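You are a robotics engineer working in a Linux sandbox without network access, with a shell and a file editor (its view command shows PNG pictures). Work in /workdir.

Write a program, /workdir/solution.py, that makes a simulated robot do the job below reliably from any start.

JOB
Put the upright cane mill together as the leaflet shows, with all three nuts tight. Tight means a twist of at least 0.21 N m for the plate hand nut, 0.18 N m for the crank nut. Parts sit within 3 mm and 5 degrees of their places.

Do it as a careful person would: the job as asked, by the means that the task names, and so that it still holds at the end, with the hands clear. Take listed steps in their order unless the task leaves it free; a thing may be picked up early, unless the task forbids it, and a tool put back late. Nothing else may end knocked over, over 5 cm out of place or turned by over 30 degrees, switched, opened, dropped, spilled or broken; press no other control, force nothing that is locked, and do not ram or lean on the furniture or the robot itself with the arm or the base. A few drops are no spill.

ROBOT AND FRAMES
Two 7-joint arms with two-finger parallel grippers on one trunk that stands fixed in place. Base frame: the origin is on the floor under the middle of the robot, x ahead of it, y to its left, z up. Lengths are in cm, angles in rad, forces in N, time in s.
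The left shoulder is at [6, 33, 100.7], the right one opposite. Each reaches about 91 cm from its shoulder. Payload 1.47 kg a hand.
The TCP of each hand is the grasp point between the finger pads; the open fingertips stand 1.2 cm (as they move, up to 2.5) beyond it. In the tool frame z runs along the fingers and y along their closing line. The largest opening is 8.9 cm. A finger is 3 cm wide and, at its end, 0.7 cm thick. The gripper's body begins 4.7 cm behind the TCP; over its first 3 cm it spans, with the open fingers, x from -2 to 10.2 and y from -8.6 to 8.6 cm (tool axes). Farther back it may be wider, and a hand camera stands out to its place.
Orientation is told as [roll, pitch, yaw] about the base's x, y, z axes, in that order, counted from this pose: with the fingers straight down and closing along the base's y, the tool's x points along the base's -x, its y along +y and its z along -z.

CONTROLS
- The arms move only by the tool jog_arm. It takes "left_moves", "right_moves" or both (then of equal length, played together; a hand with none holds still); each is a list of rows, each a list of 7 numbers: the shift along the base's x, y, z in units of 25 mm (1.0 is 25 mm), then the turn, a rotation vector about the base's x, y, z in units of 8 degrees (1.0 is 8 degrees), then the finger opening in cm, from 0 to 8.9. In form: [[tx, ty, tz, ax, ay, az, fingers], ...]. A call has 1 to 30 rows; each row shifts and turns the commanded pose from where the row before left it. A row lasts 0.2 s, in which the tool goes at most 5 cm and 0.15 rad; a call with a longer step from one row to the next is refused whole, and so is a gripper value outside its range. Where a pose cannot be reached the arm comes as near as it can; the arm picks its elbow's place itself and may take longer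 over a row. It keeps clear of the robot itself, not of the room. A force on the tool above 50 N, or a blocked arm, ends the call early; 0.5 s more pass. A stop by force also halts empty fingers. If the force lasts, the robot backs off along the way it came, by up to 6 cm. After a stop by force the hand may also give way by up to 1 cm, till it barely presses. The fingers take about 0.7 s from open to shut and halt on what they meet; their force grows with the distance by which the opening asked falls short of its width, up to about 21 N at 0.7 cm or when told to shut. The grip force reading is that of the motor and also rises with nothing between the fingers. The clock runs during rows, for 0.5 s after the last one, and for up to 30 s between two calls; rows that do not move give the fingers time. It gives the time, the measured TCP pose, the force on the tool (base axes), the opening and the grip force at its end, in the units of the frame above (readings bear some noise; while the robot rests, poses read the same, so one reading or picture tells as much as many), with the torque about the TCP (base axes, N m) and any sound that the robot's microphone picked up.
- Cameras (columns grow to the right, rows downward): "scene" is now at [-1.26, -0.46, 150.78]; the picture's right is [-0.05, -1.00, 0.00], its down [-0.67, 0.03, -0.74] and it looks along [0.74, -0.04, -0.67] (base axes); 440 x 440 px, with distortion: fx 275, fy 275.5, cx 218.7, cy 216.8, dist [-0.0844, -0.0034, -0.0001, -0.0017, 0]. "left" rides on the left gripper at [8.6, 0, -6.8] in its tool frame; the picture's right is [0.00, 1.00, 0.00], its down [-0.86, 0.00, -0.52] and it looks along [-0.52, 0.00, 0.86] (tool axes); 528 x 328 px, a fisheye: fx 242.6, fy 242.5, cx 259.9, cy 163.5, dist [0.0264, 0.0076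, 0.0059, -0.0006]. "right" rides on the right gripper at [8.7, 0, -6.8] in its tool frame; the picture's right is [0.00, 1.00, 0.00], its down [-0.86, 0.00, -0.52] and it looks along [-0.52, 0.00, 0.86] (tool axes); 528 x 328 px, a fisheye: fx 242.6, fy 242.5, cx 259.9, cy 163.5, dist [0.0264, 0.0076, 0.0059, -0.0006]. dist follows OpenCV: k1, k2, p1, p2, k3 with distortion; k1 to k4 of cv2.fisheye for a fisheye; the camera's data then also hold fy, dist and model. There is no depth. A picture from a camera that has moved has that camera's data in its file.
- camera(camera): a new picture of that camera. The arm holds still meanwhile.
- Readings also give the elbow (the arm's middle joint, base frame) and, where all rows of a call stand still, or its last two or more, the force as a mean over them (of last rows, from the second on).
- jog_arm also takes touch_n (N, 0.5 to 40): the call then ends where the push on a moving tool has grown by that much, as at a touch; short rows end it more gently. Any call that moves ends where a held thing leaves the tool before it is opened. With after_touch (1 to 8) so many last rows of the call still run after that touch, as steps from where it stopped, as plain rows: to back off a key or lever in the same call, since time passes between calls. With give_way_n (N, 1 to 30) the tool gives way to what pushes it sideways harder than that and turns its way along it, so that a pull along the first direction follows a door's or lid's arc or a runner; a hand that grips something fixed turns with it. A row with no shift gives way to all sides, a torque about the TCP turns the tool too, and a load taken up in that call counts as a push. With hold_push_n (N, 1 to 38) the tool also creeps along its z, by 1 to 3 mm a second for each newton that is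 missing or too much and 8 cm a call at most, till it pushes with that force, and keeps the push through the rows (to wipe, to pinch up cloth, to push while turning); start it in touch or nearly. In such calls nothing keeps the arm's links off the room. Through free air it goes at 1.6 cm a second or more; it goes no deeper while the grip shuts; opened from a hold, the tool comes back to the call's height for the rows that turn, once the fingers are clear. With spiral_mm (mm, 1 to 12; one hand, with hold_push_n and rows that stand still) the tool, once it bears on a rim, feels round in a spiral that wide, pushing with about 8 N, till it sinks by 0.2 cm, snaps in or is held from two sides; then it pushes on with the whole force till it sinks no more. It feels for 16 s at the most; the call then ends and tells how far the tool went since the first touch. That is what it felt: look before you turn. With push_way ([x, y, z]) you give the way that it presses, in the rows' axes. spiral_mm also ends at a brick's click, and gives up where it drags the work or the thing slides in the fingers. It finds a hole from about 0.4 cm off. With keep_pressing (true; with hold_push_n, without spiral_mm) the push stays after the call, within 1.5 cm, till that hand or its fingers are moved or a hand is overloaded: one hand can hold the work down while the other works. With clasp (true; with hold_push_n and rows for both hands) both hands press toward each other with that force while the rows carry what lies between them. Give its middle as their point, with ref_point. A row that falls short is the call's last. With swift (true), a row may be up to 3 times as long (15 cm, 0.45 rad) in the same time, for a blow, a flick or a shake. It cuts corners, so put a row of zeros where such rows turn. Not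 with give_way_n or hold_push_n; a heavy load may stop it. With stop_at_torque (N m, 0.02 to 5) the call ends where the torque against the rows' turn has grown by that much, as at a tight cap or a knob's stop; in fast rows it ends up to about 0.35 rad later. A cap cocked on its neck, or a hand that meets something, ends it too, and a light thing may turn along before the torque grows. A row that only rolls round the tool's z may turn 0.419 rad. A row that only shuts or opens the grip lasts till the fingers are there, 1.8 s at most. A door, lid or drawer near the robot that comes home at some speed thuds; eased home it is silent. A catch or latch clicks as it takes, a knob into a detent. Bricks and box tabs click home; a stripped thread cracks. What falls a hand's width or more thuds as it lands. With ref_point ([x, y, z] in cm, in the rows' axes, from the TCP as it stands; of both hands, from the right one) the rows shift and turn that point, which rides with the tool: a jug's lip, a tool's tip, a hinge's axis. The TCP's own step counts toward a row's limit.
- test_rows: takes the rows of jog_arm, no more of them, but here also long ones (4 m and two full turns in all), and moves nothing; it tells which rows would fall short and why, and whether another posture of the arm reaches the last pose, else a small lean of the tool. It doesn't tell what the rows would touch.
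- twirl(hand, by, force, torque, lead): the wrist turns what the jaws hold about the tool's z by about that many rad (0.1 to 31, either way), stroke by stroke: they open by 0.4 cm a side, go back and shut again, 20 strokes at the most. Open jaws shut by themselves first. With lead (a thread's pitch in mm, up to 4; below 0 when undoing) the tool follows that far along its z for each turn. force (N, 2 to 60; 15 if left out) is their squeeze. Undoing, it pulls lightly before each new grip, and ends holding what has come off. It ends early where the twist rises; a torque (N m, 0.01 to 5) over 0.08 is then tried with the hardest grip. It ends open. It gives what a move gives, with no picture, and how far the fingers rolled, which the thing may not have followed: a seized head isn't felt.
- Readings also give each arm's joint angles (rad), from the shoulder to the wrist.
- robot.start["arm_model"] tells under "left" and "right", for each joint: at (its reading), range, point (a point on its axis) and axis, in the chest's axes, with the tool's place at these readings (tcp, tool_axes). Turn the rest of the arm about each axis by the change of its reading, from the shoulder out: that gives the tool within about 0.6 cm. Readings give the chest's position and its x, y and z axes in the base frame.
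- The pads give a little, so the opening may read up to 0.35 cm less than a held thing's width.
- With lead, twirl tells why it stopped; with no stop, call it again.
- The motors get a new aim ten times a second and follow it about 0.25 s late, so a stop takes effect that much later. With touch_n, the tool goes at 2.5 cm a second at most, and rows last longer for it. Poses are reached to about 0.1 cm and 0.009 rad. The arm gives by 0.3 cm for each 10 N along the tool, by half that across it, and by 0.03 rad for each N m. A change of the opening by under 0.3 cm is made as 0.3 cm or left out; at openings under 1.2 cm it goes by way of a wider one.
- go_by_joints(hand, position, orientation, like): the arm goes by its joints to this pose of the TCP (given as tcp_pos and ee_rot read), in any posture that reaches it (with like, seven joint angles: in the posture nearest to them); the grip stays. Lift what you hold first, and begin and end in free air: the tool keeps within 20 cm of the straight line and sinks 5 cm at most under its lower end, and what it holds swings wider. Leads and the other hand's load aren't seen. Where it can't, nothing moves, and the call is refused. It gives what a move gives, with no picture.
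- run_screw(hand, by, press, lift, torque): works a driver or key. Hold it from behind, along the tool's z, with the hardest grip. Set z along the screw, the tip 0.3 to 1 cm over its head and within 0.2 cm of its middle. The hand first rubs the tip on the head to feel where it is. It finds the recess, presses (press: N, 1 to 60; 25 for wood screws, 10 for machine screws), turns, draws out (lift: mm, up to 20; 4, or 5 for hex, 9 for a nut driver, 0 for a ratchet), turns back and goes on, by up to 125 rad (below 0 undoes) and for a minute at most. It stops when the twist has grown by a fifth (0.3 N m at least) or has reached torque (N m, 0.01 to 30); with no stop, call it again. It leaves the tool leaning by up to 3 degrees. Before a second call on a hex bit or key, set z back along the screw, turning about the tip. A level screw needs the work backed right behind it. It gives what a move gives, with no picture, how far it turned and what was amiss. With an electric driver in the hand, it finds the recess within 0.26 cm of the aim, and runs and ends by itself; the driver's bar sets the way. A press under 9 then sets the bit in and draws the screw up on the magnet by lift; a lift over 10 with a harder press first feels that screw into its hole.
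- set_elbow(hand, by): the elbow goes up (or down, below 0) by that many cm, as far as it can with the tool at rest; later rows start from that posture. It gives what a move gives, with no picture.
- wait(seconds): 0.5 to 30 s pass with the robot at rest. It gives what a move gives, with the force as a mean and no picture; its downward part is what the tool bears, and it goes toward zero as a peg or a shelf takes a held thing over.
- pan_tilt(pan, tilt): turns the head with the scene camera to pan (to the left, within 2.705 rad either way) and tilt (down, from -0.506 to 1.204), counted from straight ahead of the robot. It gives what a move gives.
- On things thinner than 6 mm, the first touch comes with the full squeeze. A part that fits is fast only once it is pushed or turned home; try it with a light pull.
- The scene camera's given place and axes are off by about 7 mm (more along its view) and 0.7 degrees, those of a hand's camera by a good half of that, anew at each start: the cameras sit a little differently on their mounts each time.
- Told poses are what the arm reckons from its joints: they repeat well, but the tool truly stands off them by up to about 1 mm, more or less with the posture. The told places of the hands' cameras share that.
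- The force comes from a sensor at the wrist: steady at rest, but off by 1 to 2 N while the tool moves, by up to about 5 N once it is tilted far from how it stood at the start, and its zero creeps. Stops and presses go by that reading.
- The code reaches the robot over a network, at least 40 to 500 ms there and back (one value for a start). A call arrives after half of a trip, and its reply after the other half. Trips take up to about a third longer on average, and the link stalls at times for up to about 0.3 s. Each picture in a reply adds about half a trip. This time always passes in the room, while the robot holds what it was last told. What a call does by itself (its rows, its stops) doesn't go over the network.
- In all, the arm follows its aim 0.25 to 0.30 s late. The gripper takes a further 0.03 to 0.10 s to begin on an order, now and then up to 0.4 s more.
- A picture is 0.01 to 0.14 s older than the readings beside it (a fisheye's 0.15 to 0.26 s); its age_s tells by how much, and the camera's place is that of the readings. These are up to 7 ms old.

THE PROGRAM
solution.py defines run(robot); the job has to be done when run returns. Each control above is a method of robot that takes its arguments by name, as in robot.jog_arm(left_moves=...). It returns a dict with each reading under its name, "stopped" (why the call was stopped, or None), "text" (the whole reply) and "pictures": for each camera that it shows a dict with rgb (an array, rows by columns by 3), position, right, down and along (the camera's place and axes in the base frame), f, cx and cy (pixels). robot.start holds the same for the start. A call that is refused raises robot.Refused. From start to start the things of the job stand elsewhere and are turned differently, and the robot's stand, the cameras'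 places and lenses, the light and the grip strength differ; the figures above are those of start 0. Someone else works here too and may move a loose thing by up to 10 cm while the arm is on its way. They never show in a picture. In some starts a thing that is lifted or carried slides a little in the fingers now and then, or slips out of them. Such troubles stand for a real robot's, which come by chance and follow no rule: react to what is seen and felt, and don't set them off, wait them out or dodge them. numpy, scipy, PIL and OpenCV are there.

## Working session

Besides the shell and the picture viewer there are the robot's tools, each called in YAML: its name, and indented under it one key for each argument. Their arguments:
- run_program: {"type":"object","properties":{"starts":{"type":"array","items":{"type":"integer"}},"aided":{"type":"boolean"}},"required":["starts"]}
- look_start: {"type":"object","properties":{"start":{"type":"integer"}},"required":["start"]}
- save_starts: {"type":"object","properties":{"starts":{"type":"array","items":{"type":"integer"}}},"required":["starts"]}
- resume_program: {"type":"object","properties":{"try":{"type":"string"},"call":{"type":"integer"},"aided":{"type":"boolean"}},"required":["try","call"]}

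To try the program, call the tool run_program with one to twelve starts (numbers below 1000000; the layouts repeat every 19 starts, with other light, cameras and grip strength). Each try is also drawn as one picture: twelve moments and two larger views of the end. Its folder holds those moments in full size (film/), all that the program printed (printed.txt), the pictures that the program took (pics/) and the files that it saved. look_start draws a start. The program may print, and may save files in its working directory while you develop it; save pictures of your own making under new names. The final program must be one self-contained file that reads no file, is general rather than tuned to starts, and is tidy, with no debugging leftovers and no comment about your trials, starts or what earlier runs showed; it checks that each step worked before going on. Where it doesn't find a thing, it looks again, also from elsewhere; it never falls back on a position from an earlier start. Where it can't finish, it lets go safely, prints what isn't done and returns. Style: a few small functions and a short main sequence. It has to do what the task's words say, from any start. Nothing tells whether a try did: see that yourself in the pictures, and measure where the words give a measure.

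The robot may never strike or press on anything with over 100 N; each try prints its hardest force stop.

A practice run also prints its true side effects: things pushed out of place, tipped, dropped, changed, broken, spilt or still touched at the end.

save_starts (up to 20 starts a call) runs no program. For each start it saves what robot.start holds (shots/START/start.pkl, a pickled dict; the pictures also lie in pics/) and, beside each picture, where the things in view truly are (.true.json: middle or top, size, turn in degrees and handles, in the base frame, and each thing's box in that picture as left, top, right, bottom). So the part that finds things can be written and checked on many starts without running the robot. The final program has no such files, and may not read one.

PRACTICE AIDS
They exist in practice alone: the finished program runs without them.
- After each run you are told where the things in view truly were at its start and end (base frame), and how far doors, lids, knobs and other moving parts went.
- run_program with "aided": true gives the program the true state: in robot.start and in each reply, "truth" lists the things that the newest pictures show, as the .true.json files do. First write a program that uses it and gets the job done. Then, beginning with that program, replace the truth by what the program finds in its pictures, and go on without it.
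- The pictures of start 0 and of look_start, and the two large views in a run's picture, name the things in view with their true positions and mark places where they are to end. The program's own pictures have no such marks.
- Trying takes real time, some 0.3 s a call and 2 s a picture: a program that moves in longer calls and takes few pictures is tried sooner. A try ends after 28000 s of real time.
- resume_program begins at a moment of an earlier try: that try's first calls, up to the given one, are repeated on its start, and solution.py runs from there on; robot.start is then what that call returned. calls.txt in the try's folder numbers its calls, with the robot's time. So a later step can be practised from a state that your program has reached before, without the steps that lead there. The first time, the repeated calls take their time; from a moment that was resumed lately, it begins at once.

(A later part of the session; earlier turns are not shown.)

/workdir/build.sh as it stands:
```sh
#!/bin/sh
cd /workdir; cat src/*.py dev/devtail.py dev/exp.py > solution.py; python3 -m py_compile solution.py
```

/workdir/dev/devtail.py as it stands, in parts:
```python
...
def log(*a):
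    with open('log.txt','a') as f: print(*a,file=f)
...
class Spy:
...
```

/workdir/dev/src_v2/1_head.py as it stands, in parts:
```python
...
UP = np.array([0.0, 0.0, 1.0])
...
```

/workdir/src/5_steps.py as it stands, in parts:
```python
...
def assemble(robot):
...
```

```bash
cd /workdir && cat src/3_hand.py
```

```text
# ---------------------------------------------------------------- moving

class Hand:
    """One arm, steered by a point that rides with the tool: the fingertips or a held part's foot."""

    def __init__(self, robot, name, fitted):
        self.robot, self.name, self.reply, self.fitted = robot, name, robot.start, fitted
        self.side = 1 if name == "left" else -1
        self.mount, self.base = np.zeros(6), None
        self.rider, self.opening, self.taken_from = FINGERTIP, WIDE, None
        self.aim, self.heading, self.tilt = self.pose(), 180.0, 0.0

    def read(self, key):
        return np.array(self.reply[f"{self.name}_{key}"], float)

    def pose(self):
        return self.read("tcp_pos"), Rotation.from_euler("xyz", self.read("ee_rot")).as_matrix() @ attitude(180, 0)

    def point(self, pose=None):
        tcp, axes = pose or self.pose()
        return tcp + axes @ self.rider

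    def steer_by(self, point):
        tcp, axes = self.pose()
        self.rider = (point[:3] - tcp) @ axes

    def mill(self, offset, z=0.0):
        """A point given in the mill's axes, as this arm reckons it."""
        return on(self.base, offset) + z * UP

    def table(self, point):
        return np.array([*point[:2], self.base[2] - BASE_HEIGHT])

    def follow(self, share):
        """Rows count from the commanded pose, which is not told: draw its estimate toward the measured one."""
        (aim, aim_axes), (tcp, axes) = self.aim, self.pose()
        twist = Rotation.from_matrix(axes @ aim_axes.T).as_rotvec()
        self.aim = aim + share * (tcp - aim), Rotation.from_rotvec(share * twist).as_matrix() @ aim_axes
        if np.linalg.norm(twist) > 0.06:
            self.heading, self.tilt = wrap(bearing(axes[:, 1]) + 90), np.degrees(np.arcsin(axes[2, 0]))

    def jog(self, rows, **options):
        """Play rows; tells why they were cut short, if so."""
        for first in range(0, len(rows), 30):
            chunk = [[*map(float, row), float(self.opening)] for row in rows[first:first + 30]]
            self.reply = self.robot.jog_arm(**{f"{self.name}_moves": chunk}, **options)
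            if self.reply["stopped"]:
                break
        if self.reply["stopped"] or "hold_push_n" in options:
            self.follow(1)
        return self.reply["stopped"]

    def move(self, point, heading=None, tilt=None, step=3.0, swing=8.0, **options):
        """Take the steered point straight to a place while the tool turns about it."""
        start = np.array([*self.point(self.aim), self.heading, self.tilt])
        goal = np.array([*point[:3], self.heading if heading is None else heading, self.tilt if tilt is None else tilt])
        count = int(max(np.linalg.norm((goal - start)[:3]) / step, np.linalg.norm((goal - start)[3:]) / swing)) + 1
        rows = []
        for stage in np.linspace(start, goal, count + 1):
            axes = attitude(*stage[3:])
            tcp = stage[:3] - axes @ self.rider
            twist = Rotation.from_matrix(axes @ self.aim[1].T).as_rotvec(degrees=True)
            pieces = int(np.linalg.norm(twist) / 8.3) + 1
            rows += [np.append((tcp - self.aim[0]) / 2.5, twist / 8) / pieces] * pieces
            self.aim, (self.heading, self.tilt) = (tcp, axes), stage[3:]
        return self.jog([*rows, np.zeros(6)], **options)

    def go(self, point, heading=None, tilt=None, **options):
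        """A move through free air."""
        for _ in range(3):
            if self.move(point, heading, tilt, **options):
                raise Trouble(self.reply["stopped"])
            if np.linalg.norm(self.point() - point[:3]) < 0.3:
                return self.follow(0.1)
            self.follow(1)
        raise Trouble(f"the {self.name} hand falls short of its aim")

    def rise(self, z, **options):
        point = self.point(self.aim)
        if point[2] < z - 0.2:
            self.go([*point[:2], z], **options)

    def lower(self, point):
        """Go gently to a point, or as far as a touch."""
        return self.move(point, step=0.15, touch_n=3)

    def swing(self, point, heading, tilt):
        """Go by the joints. The told poses hold only while the arm keeps to one kind of posture."""
        axes = attitude(heading, tilt)
        self.aim, self.heading, self.tilt = (point[:3] - axes @ self.rider, axes), heading, tilt
        try:
            self.reply = self.robot.go_by_joints(
                hand=self.name, position=self.aim[0].tolist(),
                orientation=Rotation.from_matrix(axes @ attitude(180, 0)).as_euler("xyz").tolist(),
                like=[0.2, 0.4, 0, 1.7, 0, 0.8, float(0.3 + self.side * np.radians(heading))])
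        finally:
            arrived = np.linalg.norm(self.point() - point[:3]) < 1
            self.follow(0.3 if arrived else 1)
        if self.reply["stopped"] or not arrived:
            raise Trouble(self.reply["stopped"] or f"the {self.name} hand falls short of its aim")

    def travel(self, point, heading, tilt):
        """Go to a point by way of a level above the mill."""
        self.rise(self.base[2] + ABOVE)
        self.swing([*point[:2], self.base[2] + ABOVE], heading, tilt)
        self.go(point)

    def park(self):
        self.travel(self.mill([-18, 30 * self.side, ABOVE]), 0, 31)

    def grip(self, opening):
        self.opening = opening
        self.jog(np.zeros((3, 6)))
        return float(self.read("width"))

    def release(self, gap=0.9):
        self.grip(min(WIDE, float(self.read("width")) + gap))
        self.rider, self.taken_from = FINGERTIP, None

    def look(self):
        return View(self.robot.camera(camera=self.name)["pictures"][self.name], self.mount)

    def look_down(self, point):
        """A picture from high above a point."""
        self.rise(self.base[2] + ABOVE)
        self.opening = WIDE
        self.travel([point[0] - 2.7, point[1], self.base[2] + ABOVE], 0, 31)
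        return self.look()

    def reaches(self, tips, heading, tilt):
        along = attitude(heading, tilt)[:, 2]
        wrists = np.array([tips, [*tips[:2], self.base[2] + ABOVE]]) - 27.15 * along - [6, 33 * self.side, 100.7]
        return np.hypot(wrists @ along, np.linalg.norm(np.cross(wrists, along), axis=1) - 7.6).max() < 63.5


def find_base(hand):
    for x, y in (55, -5), (60, -15), (60, 5), (48, -10):
        hand.swing([x, y, 98], 0, 31)
        base = find_casting(hand.look(), 77, True)
        if base is not None:
            return base
    raise Trouble("the mill's base is not to be seen")


def calibrate(hand, base):
    """Find how the camera sits on the hand, and where the base is, from views all round it and from a touch."""
    sights, hand.base = [], base
    hand.swing(hand.mill([-5, 0, ABOVE]), 0, 31)
    for x, y, heading, tilt in [(-5, 0, 0, 45), (-3, 10, 0, 20), (-3, -7, 0, 20), (-7, 0, 50, 20), (-9, 0, -10, 5),
                                (-3, 3, -70, 20), (-5, 4, -120, 10), (-7, 0, -160, -25)]:
        hand.go(on(base, [x, y * hand.side, STUD_TOP + 3]), heading * hand.side, tilt)
        view = hand.look()
        seen = find_casting(view, base[2], True)
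        for socket in SOCKETS if seen is not None else []:
            hole = fit(view, circle(0.94), on(seen, socket))
            if hole.quality > 0.8:
                sights.append((view, socket, view.pixel(hole.place[:3])))

    def misses(guess, felt):
        seen = [view.mounted(guess[4:]).pixel(on(guess[:4], socket)) - pixel for view, socket, pixel in sights]
        return np.concatenate([*seen, guess[4:7] * 0.4, guess[7:] * 25, 10 * (guess[2] - np.array(felt))])

    solve = partial(least_squares, misses, [*base, *hand.mount], loss="soft_l1", f_scale=0.4, x_scale="jac")
    best = solve(args=[[]])
    if len(sights) < 15 or np.std(best.fun) > 0.8:
        raise Trouble(f"the {hand.name} camera could not be calibrated on the base")
    hand.base, hand.opening = best.x[:4], 2.7
    hand.travel(hand.mill(1.7 * UP), 0, 20)
    if not hand.lower(hand.mill(-0.7 * UP)):
        raise Trouble("the base is not felt where it was seen")
    hand.base, hand.mount = np.split(solve(args=[[hand.point()[2] - 1.5 * sin(20)]]).x, [4])
    log("cal", best.x, np.std(best.fun), hand.point()[2] - 1.5 * sin(20), [*hand.base.round(4).tolist(), *hand.mount.round(5).tolist()])
    hand.park()


def posts(hand, things):
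    """Points on the sides of the mill and of the loose things, which the gripper has to miss."""
    shapes = {ROLLER: [(0 * UP, 2.8), (6.3 * UP, 0.6)],
              CRANK: [(0 * UP, 1.2), ([3.5, 0, 0], 1.2), (KNOB, 1.2)],
              PLATE: [([-1.5, y, 0], 3) for y in (-6.5, 0, 6.5)] + [(RIB + 2 * UP, 1.4)]}
    rounds = [(hand.mill(stud, STUD_TOP), 0.5) for stud in STUDS] + [(hand.mill(SPOUT), 1.7)]
    rounds += [(hand.mill([x, y, 0]), 1.3) for x in (-5.4, -1.5, 2.2) for y in (-8.8, -4.4, 0, 4.4, 8.8)]
    for part, place in things + hand.fitted:
        rounds += [(on(place, top), radius) for top, radius in shapes.get(part, [(0 * UP, part.width / 2)])]
    return np.vstack([circle(radius, [top - depth * UP for depth in np.arange(0, top[2] - hand.table(top)[2])],
                             count=12)[0] for top, radius in rounds])


def clearance(tips, heading, tilt, opening, points):
    """The least gap between the points and the fingers, their links, the gripper's body and the camera."""
    x, y, z = ((points - tips) @ attitude(heading, tilt)).T
    half = opening / 2
    blocks = [(-1.5, 1.5, half + 0.7, 0), (-1.5, 1.5, half + 1.35, 1), (-1, 1, half + 3.2, 4.8), (-1, 1, half + 5, 6.2),
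              (-3, 3, 5.3, 7), (0, 11, 1.3, 9), (-5.9, 0, 1.7, 10.8)]
    return min(np.max([back - x, x - front, abs(y) - side, z + low], axis=0).min() for back, front, side, low in blocks)
```

```bash
cd /workdir && cat src/4_handling.py
```

```text
# ---------------------------------------------------------------- handling parts

def lookouts(hand):
    """Pictures of the table, beginning with this hand's side of the mill."""
    for x, y in (-15, 21), (-2, 28), (-17, 2), (-21, 33), (4, 14), (4, 41), (-9, 47), (1, 0), (-13, -11):
        yield hand.look_down(hand.mill([x, y * hand.side, 0]))


def add_things(things, hand, view):
    """Add the loose parts that stand upright in a picture to a list of (part, place)."""
    below = hand.table(view.eye)
    found = find_crank(view, below, 26) + find_rings(view, below, 26)
    found += [(part, place) for part, z in ((ROLLER, 8.8), (GUIDE, 8.5))
              for place in find_steel(view, part, below + z * UP, 24)]
    plate = find_casting(view, below[2] + PLATE.height, False)
    if plate is not None and plate[2] < hand.base[2]:
        found.append((PLATE, np.append(view.at_height(plate, below[2] + PLATE.height), plate[3])))
    for part, place in found:
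        if not over_mill(hand, place) and all(apart(place, other) > 1.5 for _, other in things):
            things.append((part, place))


def over_mill(hand, point):
    x, y, _ = (point[:3] - hand.base[:3]) @ turn(hand.base[3])
    return -6.5 < x < 3.3 and abs(y) < 9.8


def survey(hand, wanted):
    """The places of the wanted parts, each with the points of what stands round it."""
    things = []
    for count, view in enumerate(lookouts(hand)):
        add_things(things, hand, view)
        if count and any(part is wanted for part, _ in things):
            log("survey", count, "".join(sorted(CODE[k] for k, p in things)))
            return [(place, posts(hand, [thing for thing in things if thing[1] is not place]))
                    for part, place in things if part is wanted]
    raise Trouble(f"no {wanted.name} is to be seen")


def worth(hand, tips, heading, tilt, points):
    """How good a grasp is: in reach, with room round the gripper, and with the wrist little turned."""
    if not hand.reaches(tips, heading, tilt):
        return -9
    return min(clearance(tips, heading, tilt, hand.opening, points), 1.5) - abs(heading) / 400


def grasp(hand, name, width, tips, foot):
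    """Close on a part with the fingertips at a point; from then on the hand is steered by the part's foot."""
    hand.move(tips, step=0.5, touch_n=6)
    if not -0.4 < hand.grip(0) - width < 0.25:
        raise Trouble(f"the {name} is not between the fingers")
    hand.steer_by(foot)
    hand.rider[1] = (foot - tips) @ hand.pose()[1][:, 1]
    hand.taken_from = hand.point(), hand.heading, hand.tilt
    log("grasp", name, foot, hand.heading, hand.rider)


def take(hand, part, place, offset=(0, 0, 0)):
    """Take an upright part whose upper face is at a place."""
    grasp(hand, part.name, part.width, on(place, offset) + (part.hold - part.height) * UP, place[:3] - part.height * UP)


def take_ring(hand, ring):
    """Take the one of these rings that is easiest to get at; gives the points of what stands round."""
    found = survey(hand, ring)
    hand.opening, down = ring.width + 1.2, (ring.hold - ring.height) * UP
    (place, points), heading = max(itertools.product(found, range(-90, 91, 10)),
                                   key=lambda way: worth(hand, way[0][0][:3] + down, way[1], ring.tilt, way[0][1]))
    hand.travel(place[:3] + 2 * UP, heading, ring.tilt)
    seen = ring_at(hand.look(), ring, place, 0.6)
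    if not seen:
        raise Trouble(f"the {ring.name} is no longer where it was")
    hand.go(seen.place[:3] + UP)
    take(hand, ring, seen.place)
    return points


def look_closer(hand, part, place, heading, height):
    """A part's exact place, seen from straight above."""
    hand.travel(on([*place[:3], heading], [-4.9, 0, height]), heading, part.tilt)
    seen = fit(hand.look(), OUTLINES[part], place, 0.5)
    log("closer", part.name, seen.place, round(seen.swell, 2), round(seen.quality, 2))
    if seen.quality < 0.45 or abs(seen.swell) > 0.1:
        raise Trouble(f"the {part.name} is no longer where it was")
    return seen.place


def glide(hand, goal, heading, points):
    """Carry the held part over a point, no higher than the things on the way call for."""
    way = np.linspace([*hand.point()[:2], hand.heading], [*goal[:2], heading], 25)
    hang, width = (FINGERTIP - hand.rider) @ attitude(0, hand.tilt).T, hand.read("width")
    for z in hand.table(goal)[2] + np.arange(3.5, 20):
        if all(clearance(on([x, y, z, yaw], hang), yaw, hand.tilt, width, points) > 0.8
               and (apart(points[points[:, 2] > z - 0.8], (x, y)) > 2.9).all() for x, y, yaw in way[1:]):
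            break
    hand.rise(z, step=0.8)
    hand.go([*goal[:2], hand.point(hand.aim)[2]], heading)


def carry(hand, mouth, heading, points):
    """Bring the held part low along the front of the mill, and from there over a point."""
    front = hand.mill([-13, 0, 0])[0]
    glide(hand, [front, hand.point()[1]], hand.heading, points)
    glide(hand, [front, mouth[1]], heading, points)
    hand.rise(mouth[2] + 2)
    hand.go([*mouth[:2], hand.point(hand.aim)[2]])


def check_hold(hand, part, yaw):
    """Allow for how far the held part has slid down in the fingers; gives the yaw that it is seen to have."""
    face, view = hand.point() + part.height * UP, hand.look()
    seen = fit(view, circle(part.bore) if part.bore else OUTLINES[part], [*face, yaw], 0.5)
    sight, shift = [view.eye - face, seen.place[:3] - face] @ turn(hand.heading)
    log("held", part.name, face, shift[:2], round(seen.place[3] - yaw, 1), round(seen.swell, 2), round(seen.quality, 2)); truth(hand.robot, part.name, face)
    if shift[0] > 0.18 and seen.quality > 0.35 and abs(seen.swell) < 0.1:
        hand.steer_by(hand.point() - min(1, shift[0] * sight[2] / sight[0]) * UP)
    return seen.place[3]


def feel_round(hand, push):
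    hand.jog(np.zeros((3, 6)), hold_push_n=push, spiral_mm=3, push_way=[0, 0, -1])


def push_home(hand, part, seat, depth):
    """Lower the held part's foot from depth above its seat, feeling round for the way where it hangs."""
    hand.go(seat + (depth + 1.2) * UP, step=1)
    goal = seat - 0.2 * UP
    for _ in range(4):
        hand.lower(goal)
        log("touch", hand.point() - seat)
        if hand.read("width") < part.width - 0.45:
            raise Trouble(f"the {part.name} slipped out of the fingers")
        if hand.point()[2] < seat[2] + min(0.6, 0.6 * depth):
            return
        if apart(hand.point(), seat) > 0.5:
            break
        feel_round(hand, 8)
        goal[:2] = hand.point()[:2]
    raise Trouble(f"the {part.name} does not go home")


def sits(hand, part, seat):
    """The place of the part's upper face, if it is seen with its foot at a point of the mill."""
    face = np.append(seat + part.height * UP, hand.base[3])
    for offset in [-7, 0, 0], [5, 4 * hand.side, 0], [0, 0, 0]:
        view = hand.look_down(seat + offset)
        if part in RINGS:
            good = rim_seen(view, part.width / 2, face, 0.22) > 0.6; log("sits", part.name, round(rim_seen(view, part.width / 2, face, 0.22), 2), face)
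        elif part is PLATE:
            good = np.mean([rim_seen(view, 0.95, hole, 0.22, True) for hole in on(face, SOCKETS)]) > 0.6; log("sits", part.name, np.mean([rim_seen(view, 0.95, hole, 0.22, True) for hole in on(face, SOCKETS)]).round(2), face)
        elif part is CRANK:
            seen = crank_at(view, face, CRANK_ARM); log("sits", part.name, int(seen is not None), seen)
            good = seen is not None
            face[3] = seen[3] if good else 0
        else:
            seen = fit(view, OUTLINES[part], face); log("sits", part.name, round(seen.quality, 2), seen.place - face, round(seen.swell, 2))
            good = seen.quality > 0.5 and apart(seen.place, face) < 0.35 and abs(seen.swell) < 0.12
        truth(hand.robot, part.name, face)
        if good:
            return face
    return None


def put_back(hand):
    """Return what the hand holds to where it was taken from, and get clear."""
    if hand.taken_from and hand.read("width") > 0.5:
        foot, heading, tilt = hand.taken_from
        hand.move(hand.point() + 3 * UP, step=0.5)
        hand.travel(foot + 3.5 * UP, heading, tilt)
        hand.lower(foot - 0.3 * UP)
    hand.release()
    hand.rise(hand.base[2] + ABOVE)


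# ---------------------------------------------------------------- picking up what has fallen

def fallen_in(hand, view, part, things):
    """(score, place) of what looks like the fallen part, on the table or on the mill, and is nothing else."""
    deck = hand.base[2] + PLATE_TOP * any(known is PLATE for known, _ in hand.fitted)
    known = [top for kind, place in things + hand.fitted if kind is not PLATE
             for top in on(place, [0 * UP, KNOB / 2, KNOB] if kind is CRANK else [0 * UP, -kind.height / 2 * UP])]
    return [(score, place) for z in (hand.table(view.eye)[2], deck)
            for score, place in find_fallen(view, part, np.append(view.eye[:2], z), 20)
            if over_mill(hand, place) == (z == deck)
            and all(apart(view.at_height(place, top[2]), top) > 1.6 for top in known)]


def seek_fallen(hand, part, things):
    """Search all round for a fallen part, and make sure of it from above."""
    views = list(lookouts(hand))
    for view in views:
        add_things(things, hand, view)
    hints = [hint for view in views for hint in fallen_in(hand, view, part, things)]
    log("hints", [(round(float(s), 2), p.round().tolist()) for s, p in sorted(hints, key=lambda h: -h[0])[:6]])
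    for _ in range(5):
        if not hints:
            break
        hint = max(hints, key=lambda hint: hint[0])[1]
        place = fallen_near(hand, part, hint, things)
        if place is not None:
            return place
        hints = [other for other in hints if apart(other[1], hint) > 2.5]
    return None


def fallen_near(hand, part, point, things):
    view = hand.look_down(point[:3] - [5, 0, 0])
    add_things(things, hand, view)
    log("near", point, [(round(float(s), 2), p.round(1).tolist()) for s, p in fallen_in(hand, view, part, things)[:3]]); truth(hand.robot, part.name, point)
    return next((place for _, place in fallen_in(hand, view, part, things) if apart(place, point) < 3), None)


def shift_fallen(hand, part, place, spot, points):
    """Take a fallen part from above and lay it down at a place."""
    low, high, radius = LYING[part].sections[0]
    hand.opening, ground = 2 * radius + 1.4, place[:3] - radius * UP
    ways = [(on([*ground, place[3]], [along, 0, max(0.6, radius - 0.9)]), wrap(place[3] + skew, 180), tilt,
             abs(along) / 10 + abs(skew) / 25 + abs(tilt - 10) / 200 + np.random.rand() / 2)
            for along in (0, low / 2, high / 2) for skew in (0, -20, 20) for tilt in (20, 0, -20)]
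    tips, heading, tilt, _ = max(ways, key=lambda way: worth(hand, *way[:3], points) - way[3])
    log("shift", tips, heading, tilt, worth(hand, tips, heading, tilt, points))
    hand.travel(tips + (radius + 2.5) * UP, heading, tilt)
    grasp(hand, part.name, 2 * radius, tips, ground)
    glide(hand, spot, wrap(spot[3] + 180 * (abs(wrap(place[3] - heading)) > 90)), points)
    hand.lower(spot[:3] - 1.5 * UP)
    hand.release(1.6)


def stand_up(hand, part, place, home, points):
    """Take a fallen part with the fingers aslant and swing it upright, onto the table or into its hole in the rack."""
    _, slope, sections = LYING[part]
    radius, foot = sections[0][2], min(section[0] for section in sections)
    tips = on(place, [-0.7, 0, max(1.1 - radius, -0.7)])
    hand.opening = 2 * radius + 1.6
    hand.travel(tips + 4.5 * UP, wrap(place[3]), -40)
    grasp(hand, part.name, 2 * radius, tips, on(place, [foot, 0, foot * sin(slope)]))
    ground = hand.table(hand.point())
    hand.rise(ground[2] + 5, step=0.8)
    hand.go(hand.table(place) + 5 * UP, hand.base[3], 50 - slope, swing=5)
    if part in RINGS or not home:
        hand.lower(hand.table(place) - 0.5 * UP)
    else:
        carry(hand, home[0] + 2 * UP, hand.heading, points)
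        push_home(hand, part, home[0], 2)
    hand.release(2.4)


def recover(hand, part, home):
    """If such a part has fallen over, bring it to a free place before the mill, top first, and stand it up."""
    things = []
    place = seek_fallen(hand, part, things)
    points = posts(hand, things)
    free = [hand.table(hand.mill([-15, y, 0])) for y in (0, 4, -4, 8, -8, 12 * hand.side, 16 * hand.side)]
    spot = np.append(max(free, key=lambda spot: min(5.5, apart(points, spot).min())), -160 * hand.side)
    for count in range(8):
        if place is None:
            return
        if apart(place, spot) > 2 or abs(wrap(place[3] - spot[3])) > 17 and count % 3 < 2:
            shift_fallen(hand, part, place, spot, points)
        else:
            place[3] = spot[3] + np.clip(wrap(place[3] - spot[3], 180), -10, 10)
            stand_up(hand, part, place, home, points)
        place = fallen_near(hand, part, spot, list(things))
```

```bash
cd /workdir && cat src/5_steps.py; cat dev/devtail.py; cat dev/exp_full.py; cat dev/off.py; cat dev/t8.py
```

```text
# ---------------------------------------------------------------- the steps

def fit_ring(hand, ring, seat, mouth, heading):
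    """Slip a ring into the socket, or over the end, at the height mouth. A sleeve is let go above the gears."""
    foot = seat + 2.3 * UP * (ring is SLEEVE)
    depth = hand.base[2] + mouth - foot[2]
    carry(hand, foot + depth * UP, heading, take_ring(hand, ring))
    check_hold(hand, ring, 0)
    push_home(hand, ring, foot, depth)


def fit_guide(hand, guide, seat):
    place, points = survey(hand, guide)[0]
    place = look_closer(hand, guide, place, 0, 5)
    last = -90 if round(place[3] / 90) % 4 in (1, 2) else 0
    hand.opening = 3
    hand.go(place[:3] + 5 * UP, wrap(place[3] + last))
    take(hand, guide, place)
    carry(hand, seat + 1.6 * UP, hand.base[3] + last, points)
    check_hold(hand, guide, hand.base[3])
    push_home(hand, guide, seat, 1.6)


def take_roller(hand, driving):
    """Take a roller; the driving one is told by feeling for its long shaft. Gives a tooth's yaw and the posts."""
    for gear, points in sorted(survey(hand, ROLLER), key=lambda found: -found[0][1]):
        hand.opening = WIDE
        gear = look_closer(hand, ROLLER, gear, 0, 8.5)
        teeth = tooth_yaw(hand.look(), gear)
        hand.opening = 3
        hand.go(gear[:3] + 8.5 * UP)
        hand.go(gear[:3] + 3.8 * UP, step=1)
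        has_shaft = hand.grip(0) > 0.4
        hand.grip(3)
        if has_shaft == driving:
            take(hand, ROLLER, gear)
            return teeth, points
    raise Trouble("the roller that comes next is not to be seen")


def fit_roller(hand, roller, seat):
    """A side roller is turned so that its teeth meet the gaps of the driving roller's gear."""
    driving, wanted = apart(seat, hand.base) < 1, hand.base[3] + 90
    if not driving:
        gear = look_closer(hand, roller, np.array([*hand.base[:2], seat[2] + roller.height, 0]), 0, 9)
        wanted = 2 * bearing(seat - gear[:3]) - tooth_yaw(hand.look(), gear) + TOOTH / 2
    teeth, points = take_roller(hand, driving)
    carry(hand, seat + (7.2 if driving else 2) * UP, wrap(wanted - teeth + 5, TOOTH) - 5, points)
    check_hold(hand, roller, 0)
    push_home(hand, roller, seat, 2)


def fit_plate(hand, plate, seat):
    place, points = survey(hand, plate)[0]
    place = look_closer(hand, plate, place, place[3] - 90, 7)
    hand.opening = 3
    hand.go(on(place, RIB + 4 * UP), place[3] - 90)
    take(hand, plate, place, RIB)
    carry(hand, hand.mill(SHAFT_TOP * UP), hand.base[3] - 90, points)
    askew = check_hold(hand, plate, hand.base[3]) - hand.base[3]
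    hand.go(hand.point(hand.aim), hand.heading - askew)
    push_home(hand, plate, seat, hand.base[2] + SHAFT_TOP - seat[2])


def twist(hand, axis):
    """The torque on the tool about an upright axis, in N m."""
    return hand.read("ft_torque")[2] + np.cross(hand.read("tcp_pos") - axis, hand.read("contact_force"))[2] / 100


def take_new_grip(hand, nut, seat):
    hand.grip(nut.width + 1.1)
    hand.go(seat, STROKE[0], step=1)
    idle = twist(hand, seat)
    if hand.grip(0) < nut.width - 0.45:
        raise Trouble(f"the {nut.name} is not on its thread")
    return idle


def wrench(hand, nut, seat):
    """Turn on slowly while the fingers ride over the nut's corners; gives the twist that it bore."""
    idle, felt = take_new_grip(hand, nut, seat), []
    for heading in STROKE[0] - np.arange(5, 100, 5):
        hand.move(seat, heading, swing=1.5)
        felt.append(twist(hand, seat))
    hand.release()
    felt = felt - np.linspace(idle, twist(hand, seat), len(felt))
    log("wrench", felt)
    return np.sort(felt)[-3]


def tighten(hand, nut, seat):
    """Run a nut down its thread, stroke by stroke, till it has twice borne more than the twist asked for."""
    hand.opening = nut.width + 1.1
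    hand.travel(seat + 4 * UP, STROKE[0], nut.tilt)
    hand.rider = FINGERTIP - nut.hold * UP @ attitude(0, nut.tilt)
    for stroke in range(32):
        take_new_grip(hand, nut, seat)
        stiff = hand.move(seat - 0.1 * UP, STROKE[1], stop_at_torque=0.2)
        if stiff: log("stroke", stroke)
        if (stiff or stroke > 18) and all(wrench(hand, nut, seat) > 1.15 * TIGHT[nut] for _ in range(2)):
            return
    raise Trouble(f"the {nut.name} does not get tight")


def fetch_crank(hand, place, points):
    """Bring the crank by its knob to a free place, with its arm pointing away."""
    knob = on(place, KNOB - 2.2 * UP)
    hand.opening = 4
    hand.travel(knob + 4 * UP, max(range(-40, 41, 10), key=lambda heading: worth(hand, knob, heading, 30, points)), 30)
    seen = fit(hand.look(), OUTLINES[CRANK], place, 0.5)
    if seen.quality < 0.35:
        raise Trouble("the crank is no longer where it was")
    knob = on(seen.place, KNOB - 2.2 * UP)
    grasp(hand, CRANK.name, CRANK.width, knob, hand.table(knob))
    free = [hand.table(hand.mill([-5, y, 0])) for y in (-21, -29, -37)]
    spot = max(free, key=lambda spot: min(8, *(apart(points, spot - [x, 0, 0]).min() for x in (0, 4, 8))))
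    hand.rise(spot[2] + 4.2, step=0.8)
    hand.go(spot + 4.2 * UP)
    hand.go(spot + 4.2 * UP, np.clip(hand.heading - wrap(place[3]), -90, 110))
    hand.lower(spot - 0.3 * UP)
    hand.release()


def fit_crank(hand, crank, seat):
    for _ in range(3):
        place, points = survey(hand, crank)[0]
        hand.opening, place[3] = 3.8, wrap(place[3])
        if abs(place[3]) < 60 and worth(hand, on(place, [2.8, 0, -0.5]), place[3], crank.tilt, points) > 0.5:
            break
        fetch_crank(hand, place, points)
    hand.opening = WIDE
    place = look_closer(hand, crank, place, place[3], 6)
    hand.opening = 3.8
    hand.go(on(place, [2.8, 0, 6]), place[3])
    take(hand, crank, place, [2.8, 0, 0])
    glide(hand, hand.mill([-12, -14, 0]), hand.base[3], points)
    hand.rise(seat[2] + 4.5)
    hand.go(seat + 4.5 * UP)
    check_hold(hand, crank, hand.heading)
    hand.go(seat + 3.6 * UP, step=1)
    for heading in -10, 10, -25, 25, -45, 45, 0:
        hand.lower([*hand.point()[:2], seat[2] - 0.2])
        log("crank", hand.point() - seat)
        if hand.point()[2] < seat[2] + 0.35:
            return
        if hand.point()[2] > seat[2] + 1.8:
            feel_round(hand, 4)
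        else:
            hand.move(hand.point(), heading, swing=3, hold_push_n=3, push_way=[0, 0, -1])
    raise Trouble("the crank does not go onto its square")


def turn_crank(hand, crank, seat, yaw):
    """Turn the mounted crank by its arm to a yaw in the mill's axes."""
    place = sits(hand, crank, seat)
    if place is None:
        raise Trouble("the crank is not seen on its shaft")
    hand.opening, tips = 3.8, on(place, [3.7, 0, crank.hold - crank.height])
    hand.travel(tips + 3 * UP, place[3], crank.tilt)
    grasp(hand, crank.name, crank.width - 0.1, tips, seat)
    hand.taken_from = None
    if hand.move(seat, hand.base[3] + yaw, swing=4):
        raise Trouble("the crank does not turn")


def tighten_crank_nut(hand, nut, seat, helper):
    """The helper forks its fingers loosely round the crank's knob, so that the rollers cannot turn along."""
    knob = helper.mill(turn(KNOB_HELD_AT) @ KNOB, CRANK_TOP - 1.6)
    hand.park()
    helper.opening = 5
    helper.go(knob + [-8, 14, 6], -80, 85)
    try:
        helper.go(knob + [0, 8, 0], -85)
        helper.go(knob + [0, -1.2, 0], step=1)
        if helper.grip(0) < 1.8:
            raise Trouble("the crank's knob is not between the fingers")
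        helper.grip(2.7)
        tighten(hand, nut, seat)
    finally:
        helper.grip(5)
        helper.go(helper.point() + [0, 10, 1])
        helper.go(knob + [-8, 14, 6], 0, 31)
        helper.park()


def leaflet(left, right):
    """The steps, as (hand, part, its foot's seat in the mill's axes, what to do)."""
    top, crank = PLATE_TOP * UP, (CRANK_TOP - CRANK.height) * UP
    return [*[(right, BUSH, socket - 1.2 * UP, partial(fit_ring, mouth=0, heading=0)) for socket in SOCKETS],
            (left, GUIDE, GUIDE_SOCKET - 1.6 * UP, fit_guide),
            *[(left, ROLLER, socket - UP, fit_roller) for socket in SOCKETS],
            *[(right, SLEEVE, stud, partial(fit_ring, mouth=STUD_TOP, heading=20)) for stud in STUDS],
            (left, PLATE, top - UP, fit_plate),
            (right, BUSH, top - 1.2 * UP, partial(fit_ring, mouth=SHAFT_TOP, heading=0)),
            *[(right, BUSH, socket + top - 1.2 * UP, partial(fit_ring, mouth=JOURNAL_TOP, heading=80))
              for socket in SOCKETS[1:]],
            *[step for stud in STUDS for step in [
                (right, HAND_NUT, stud + top + 0.7 * UP, partial(fit_ring, mouth=STUD_TOP, heading=60)),
                (right, HAND_NUT, stud + top, tighten)]],
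            (right, CRANK, crank, fit_crank),
            (right, CRANK, crank, partial(turn_crank, yaw=KNOB_HELD_AT)),
            (right, CRANK_NUT, (CRANK_TOP + 0.58) * UP, partial(fit_ring, mouth=SHAFT_TOP, heading=85)),
            (right, CRANK_NUT, CRANK_TOP * UP, partial(tighten_crank_nut, helper=left)),
            (right, CRANK, crank, partial(turn_crank, yaw=0.5))]


def attempt(hand, part, seat, do):
    """Do a step and see that the part sits. After a mishap, get clear, pick up what fell and begin anew."""
    is_new, home = all(kind is not part or np.linalg.norm(face[:3] - seat - part.height * UP) > 1
                       for kind, face in hand.fitted), None
    for count in range(9):
        try:
            log("STEP", part.name, count, hand.robot.n)
            face = None
            if count:
                put_back(hand)
            if count and is_new:
                face = sits(hand, part, seat)
                if face is None and part in LYING:
                    recover(hand, part, home)
            if face is None:
                do(hand, part, seat)
                hand.release()
                face = sits(hand, part, seat)
            if face is None:
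                raise Trouble(f"the {part.name} is not seen in its seat")
            return hand.fitted.append((part, face))
        except (Trouble, hand.robot.Refused) as trouble:
            print(f"{part.name}: {trouble}"[:70])
            log("TROUBLE", trouble, hand.robot.n)
            home = home or hand.taken_from
    raise Trouble(f"the {part.name} could not be fitted")


def assemble(robot):
    fitted = []
    left, right = Hand(robot, "left", fitted), Hand(robot, "right", fitted)
    for hand in right, left:
        hand.swing([52, 28 * hand.side, 100], 0, 31)
    calibrate(right, find_base(right))
    calibrate(left, right.base)
    for hand, steps in itertools.groupby(leaflet(left, right), key=lambda step: step[0]):
        for _, part, seat, do in steps:
            attempt(hand, part, hand.mill(seat), do)
        hand.park()


# ---- dev only
np.set_printoptions(precision=2, suppress=True, linewidth=200)
def log(*a):
    with open('log.txt','a') as f: print(*a,file=f)
CODE={BUSH:'b',SLEEVE:'s',HAND_NUT:'n',CRANK_NUT:'k',GUIDE:'g',ROLLER:'r',PLATE:'p',CRANK:'c'}
class Spy:
    def __init__(s,robot): s.r=robot;s.start=robot.start;s.Refused=robot.Refused;s.n=0;s.truth=None
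    def __getattr__(s,name):
        fn=getattr(s.r,name)
        def call(**k):
            r=fn(**k);s.n+=1
            if 'truth' in r: s.truth=r['truth']
            h=k.get('hand') or k.get('camera') or ('left' if 'left_moves' in k else 'right')
            if name=='camera': log(f'  #{s.n} camera {h}');return r
            if name=='test_rows': log(r['text']);return r
            o={a:b for a,b in k.items() if not a.endswith('_moves') and a not in('hand','like','position','orientation','push_way')}
            extra=[l for l in r['text'].split('\n') if not l.startswith(('t:','left_','right_','chest','head','left joints','right joints','truth'))]
            f=lambda v:' '.join(map(str,v))
            log(f"  #{s.n} {name[:3]} {h[0]} t{r['t']} [{f(r[h+'_tcp_pos'])}] [{f(r[h+'_ee_rot'])}] F[{f(r[h+'_contact_force'])}] T[{f(r[h+'_ft_torque'])}] w{r[h+'_width']} g{r[h+'_grip_force']}",o or '',*extra,*(['q',r[h+'_joint angles']] if name[0]=='g' or abs(r[h+'_joint angles'][0])>1.3 else []))
            return r
        return call
def truth(robot,name,near=None):
    t=robot.truth;t=t['things'] if isinstance(t,dict) else (t or [])
    for x in t:
        if name in x['name'] and (near is None or apart(x['centre'],near)<(4.5 if name=='crank' else 2.5)): log('TRUTH',x['name'],x['centre'],x['yaw'],x['tilt'],x['foot_top_z'])
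CAL={11:{'right':[70.68221, -3.02775, 77.43088, -0.00751, 0.00264, 0.2514, 0.02731, -0.00098, 0.00652, 0.00247],'left':[70.66248, -2.95476, 77.33067, -0.1235, 0.0073, -0.08024, 0.06386, -0.0004, -0.00299, 0.00011]}}
def restore(robot,start):
    hs=[]
    for n in('left','right'):
        h=Hand(robot,n);c=np.array(CAL[start][n]);h.base,h.mount=c[:4],c[4:]
        h.heading=wrap(bearing(h.aim[1][:,1])+90);h.tilt=np.degrees(np.arcsin(h.aim[1][2,0]));h.opening=0 if h.read('grip_force')>10 else min(8.9,float(h.read('width')));hs.append(h)
    return hs
_attempt=attempt
def attempt(step,hand,*details):
    try: _attempt(step,hand,*details)
    except (Trouble,hand.robot.Refused) as t:
        log('SKIP',t);hand.grip(6);hand.rider=FINGERTIP;hand.taken_from=None;hand.move(hand.point()+8*UP)
_put_back=put_back
def put_back(hand):
    lost=hand.taken_from and hand.read('width')<.5
    _put_back(hand)
    if lost:
        hand.grip(WIDE);hand.look()
        t=hand.robot.truth;t=t['things'] if isinstance(t,dict) else (t or [])
        for x in t:
            if apart(x['centre'],hand.point())<7 or x['tilt']>8: log('TRUTH',x['name'],x['centre'],x['yaw'],x['tilt'],x['foot_top_z'])
def run(robot):
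    try: assemble(Spy(robot))
    except Trouble as t: print('GAVE UP',t)
import sys,glob,json,re
sys.path.insert(0,'/workdir/dev')
exec(''.join(open(f).read() for f in sorted(glob.glob('/workdir/src/*.py'))))
from vis0 import load,save
np.set_printoptions(precision=2,suppress=True,linewidth=200)
log=print
def logged(d):
    """lines of a log with the picture that was last taken"""
    fs=sorted([f for f in glob.glob(d+'/pics/*.png') if not f.split('/')[-1].startswith('000')],key=lambda f:int(f.split('/')[-1].split('_')[0]));k=-1;out=[]
    for l in open(d+'/log.txt').read().split('\n'):
        if re.match(r'  #\d+ camera',l): k+=1
        out.append((l,fs[k] if 0<=k<len(fs) else None))
    return out
exec(open('/workdir/dev/off.py').read())
import time
for f,part in [('018_start35/pics/268_left',ROLLER),('018_start35/pics/216_left',ROLLER),('018_start41/pics/168_left',GUIDE),('018_start41/pics/183_left',GUIDE),('018_start37/pics/220_left',GUIDE),('018_start37/pics/514_right',BUSH),('018_start37/pics/511_right',BUSH),('018_start40/pics/097_right',BUSH),('018_start40/pics/101_right',BUSH),('018_start40/pics/430_right',BUSH),('018_start40/pics/101_right',SLEEVE),('018_start40/pics/101_right',HAND_NUT),('017_start38/pics/166_left',ROLLER),('017_start24/pics/169_left',ROLLER),('017_start38/pics/166_left',GUIDE)]:
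    v=View(load(f'runs/{f}.png'),np.zeros(6));c=np.array([*v.eye[:2],74]);t=time.time()
    r=find_rings(v,c,26)
    print(f,part.name,[(round(float(s),2),p.round(1).tolist()) for s,p in find_fallen(v,part,c,20) if all(apart(p,q)>1.6 for _,q in r)][:3],round(time.time()-t,1))
```

```bash
cd /workdir && cat > dev/exp.py <<'EOF'
import traceback
def run(robot):
    try: assemble(Spy(robot)); print('DONE')
    except Trouble as t: print('GAVE UP',t)
    except Exception as e: print('CRASH',repr(e)[:100]); log(traceback.format_exc())
EOF
cp dev/exp.py dev/exp_v3.py; ./build.sh && cat lg2.sh tr.sh; ls runs | tail -5
```

```text
#!/bin/sh
grep -E "^[^ ]|stopped|sound" $1/log.txt | sed -e 's/^TRUTH/ ||/' -e 's/; the commanded.*//' -e 's/\(\.[0-9][0-9][0-9]\)[0-9]*/\1/g' -e 's/np.float64//g' -e 's/the force on the tool changed by as much as was asked/TOUCH/' -e 's/stopped in row \([0-9]*\) ([a-z]* hand):/@\1/' | awk '/^ \|\|/{printf "%s",$0;next}{printf "\n%s",$0}' | cut -c1-${2:-240}
#!/bin/sh
# tr.sh run pattern before [max]: log lines before a trouble
grep -m ${4:-1} -B $3 -E "$2" $1/log.txt | sed -e 's/; the commanded.*//' -e 's/the force on the tool changed by as much as was asked/TOUCH/' -e 's/stopped in row \([0-9]*\) ([a-z]* hand):/@\1/' -e 's/ jog / /' -e 's/ g[0-9.]* / /' -e 's/ T\[[^]]*\]//' | cut -c1-${5:-220}
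018_start45
019_start29
019_start39
019_start40
020_start29
```

run_program:
  starts: [24,32]
  aided: true

```text
start 24: the program ran to its end; ended at 897 s after 483 calls; force stops 0; side effects: none; picture: runs/021_start24/film.png
truly, at the start (base frame, cm): brass bush middle [57.0, -9.8, 75.1], turned -117.0 degrees; brass bush middle [51.9, -30.1, 75.1], turned -90.0 degrees; brass bush middle [56.6, -26.2, 75.1], turned -92.0 degrees; brass bush middle [62.7, -23.1, 75.1], turned -95.0 degrees; brass bush middle [58.7, -18.0, 75.1], turned -68.0 degrees; brass bush middle [64.0, -31.7, 75.1], turned -66.0 degrees; driving roller middle [71.0, 37.5, 81.7], turned -90.0 degrees; side roller middle [71.0, 29.0, 79.9], turned -90.0 degrees; side roller middle [71.0, 20.5, 79.9], turned -90.0 degrees; cane guide middle [71.1, 14.2, 78.6], turned -90.0 degrees; spacer sleeve middle [58.1, -41.3, 78.0], turned -101.0 degrees; spacer sleeve middle [56.7, -32.8, 78.0], turned -64.0 degrees; mill top plate middle [56.7, 20.2, 75.5], turned -90.0 degrees; mill crank middle [75.3, -26.9, 76.7], turned -81.0 degrees; plate hand nut middle [70.6, -18.3, 74.9], turned -90.0 degrees; plate hand nut middle [69.3, -25.5, 74.9], turned -122.0 degrees
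truly, at the end (base frame, cm): brass bush middle [70.6, -3.0, 86.3], turned -92.0 degrees; brass bush middle [67.5, -6.9, 86.3], turned -5.0 degrees; brass bush middle [67.4, 0.8, 86.3], turned 8.0 degrees; driving roller middle [70.6, -3.0, 83.8], turned -90.0 degrees; side roller middle [67.5, -6.9, 82.0], turned -106.0 degrees; side roller middle [67.4, 0.8, 82.0], turned -101.0 degrees; cane guide middle [66.8, -3.0, 79.7], turned -90.0 degrees; spacer sleeve middle [70.0, -10.7, 81.4], turned -78.0 degrees; spacer sleeve middle [69.9, 4.8, 81.4], turned -58.0 degrees; mill top plate middle [69.0, -3.1, 86.9], turned -90.0 degrees; mill crank middle [75.3, -26.9, 76.7], turned -81.0 degrees; plate hand nut middle [70.6, -18.3, 74.9], turned -90.0 degrees; plate hand nut middle [70.0, 4.8, 88.1], turned -61.0 degrees; crank nut middle [72.9, -40.5, 74.9], turned -104.0 degrees; leaflet middle [91.3, -11.5, 87.3], turned -82.0 degrees
top plate: the top plate is not between the fingers
plate hand nut: it found no way there; nothing moved
plate hand nut: it found no way there; nothing moved
plate hand nut: it found no way there; nothing moved
plate hand nut: it found no way there; nothing moved
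plate hand nut: it found no way there; nothing moved
plate hand nut: it found no way there; nothing moved
plate hand nut: it found no way there; nothing moved
plate hand nut: it found no way there; nothing moved
plate hand nut: it found no way there; nothing moved
GAVE UP the plate hand nut could not be fitted

start 32: the program ran to its end; ended at 823 s after 463 calls; force stops 0; side effects: none; picture: runs/021_start32/film.png
truly, at the start (base frame, cm): brass bush middle [56.5, -19.2, 75.1], turned -92.0 degrees; brass bush middle [54.4, -30.5, 75.1], turned -82.0 degrees; brass bush middle [53.1, -37.0, 75.1], turned -79.0 degrees; brass bush middle [64.9, -22.0, 75.1], turned -106.0 degrees; brass bush middle [60.1, -27.4, 75.1], turned -75.0 degrees; brass bush middle [63.5, -34.7, 75.1], turned -90.0 degrees; driving roller middle [71.0, 37.5, 81.7], turned -90.0 degrees; side roller middle [71.0, 29.0, 79.9], turned -90.0 degrees; side roller middle [71.0, 20.5, 79.9], turned -90.0 degrees; cane guide middle [71.1, 14.2, 78.6], turned -90.0 degrees; spacer sleeve middle [68.1, -42.8, 78.0], turned -59.0 degrees; spacer sleeve middle [60.3, -44.5, 78.0], turned -122.0 degrees; mill top plate middle [60.8, 25.0, 75.5], turned -98.0 degrees; mill crank middle [76.1, -25.6, 76.7], turned -98.0 degrees; plate hand nut middle [60.4, -13.0, 74.9], turned -94.0 degrees; plate hand nut middle [70.4, -21.2, 74.9], turned -102.0 degrees
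truly, at the end (base frame, cm): brass bush middle [67.4, 0.9, 86.3], turned -27.0 degrees; brass bush middle [70.6, -3.0, 86.3], turned -72.0 degrees; brass bush middle [67.4, -6.8, 86.3], turned -9.0 degrees; driving roller middle [70.6, -3.0, 83.8], turned -90.0 degrees; side roller middle [67.4, -6.8, 82.0], turned -107.0 degrees; side roller middle [67.4, 0.9, 82.0], turned -100.0 degrees; cane guide middle [66.8, -3.0, 79.7], turned -90.0 degrees; spacer sleeve middle [70.0, -10.8, 81.4], turned -51.0 degrees; spacer sleeve middle [70.0, 4.8, 81.4], turned -83.0 degrees; mill top plate middle [68.9, -3.0, 86.9], turned -90.0 degrees; mill crank middle [76.1, -25.6, 76.7], turned -98.0 degrees; plate hand nut middle [60.4, -13.0, 74.9], turned -94.0 degrees; plate hand nut middle [70.0, 4.8, 88.1], turned -43.0 degrees; crank nut middle [77.4, -34.2, 74.9], turned -75.0 degrees; leaflet middle [96.6, -13.5, 87.3], turned -105.0 degrees
plate hand nut: it found no way there; nothing moved
plate hand nut: it found no way there; nothing moved
plate hand nut: it found no way there; nothing moved
plate hand nut: it found no way there; nothing moved
plate hand nut: it found no way there; nothing moved
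plate hand nut: it found no way there; nothing moved
plate hand nut: it found no way there; nothing moved
plate hand nut: it found no way there; nothing moved
plate hand nut: it found no way there; nothing moved
GAVE UP the plate hand nut could not be fitted
```

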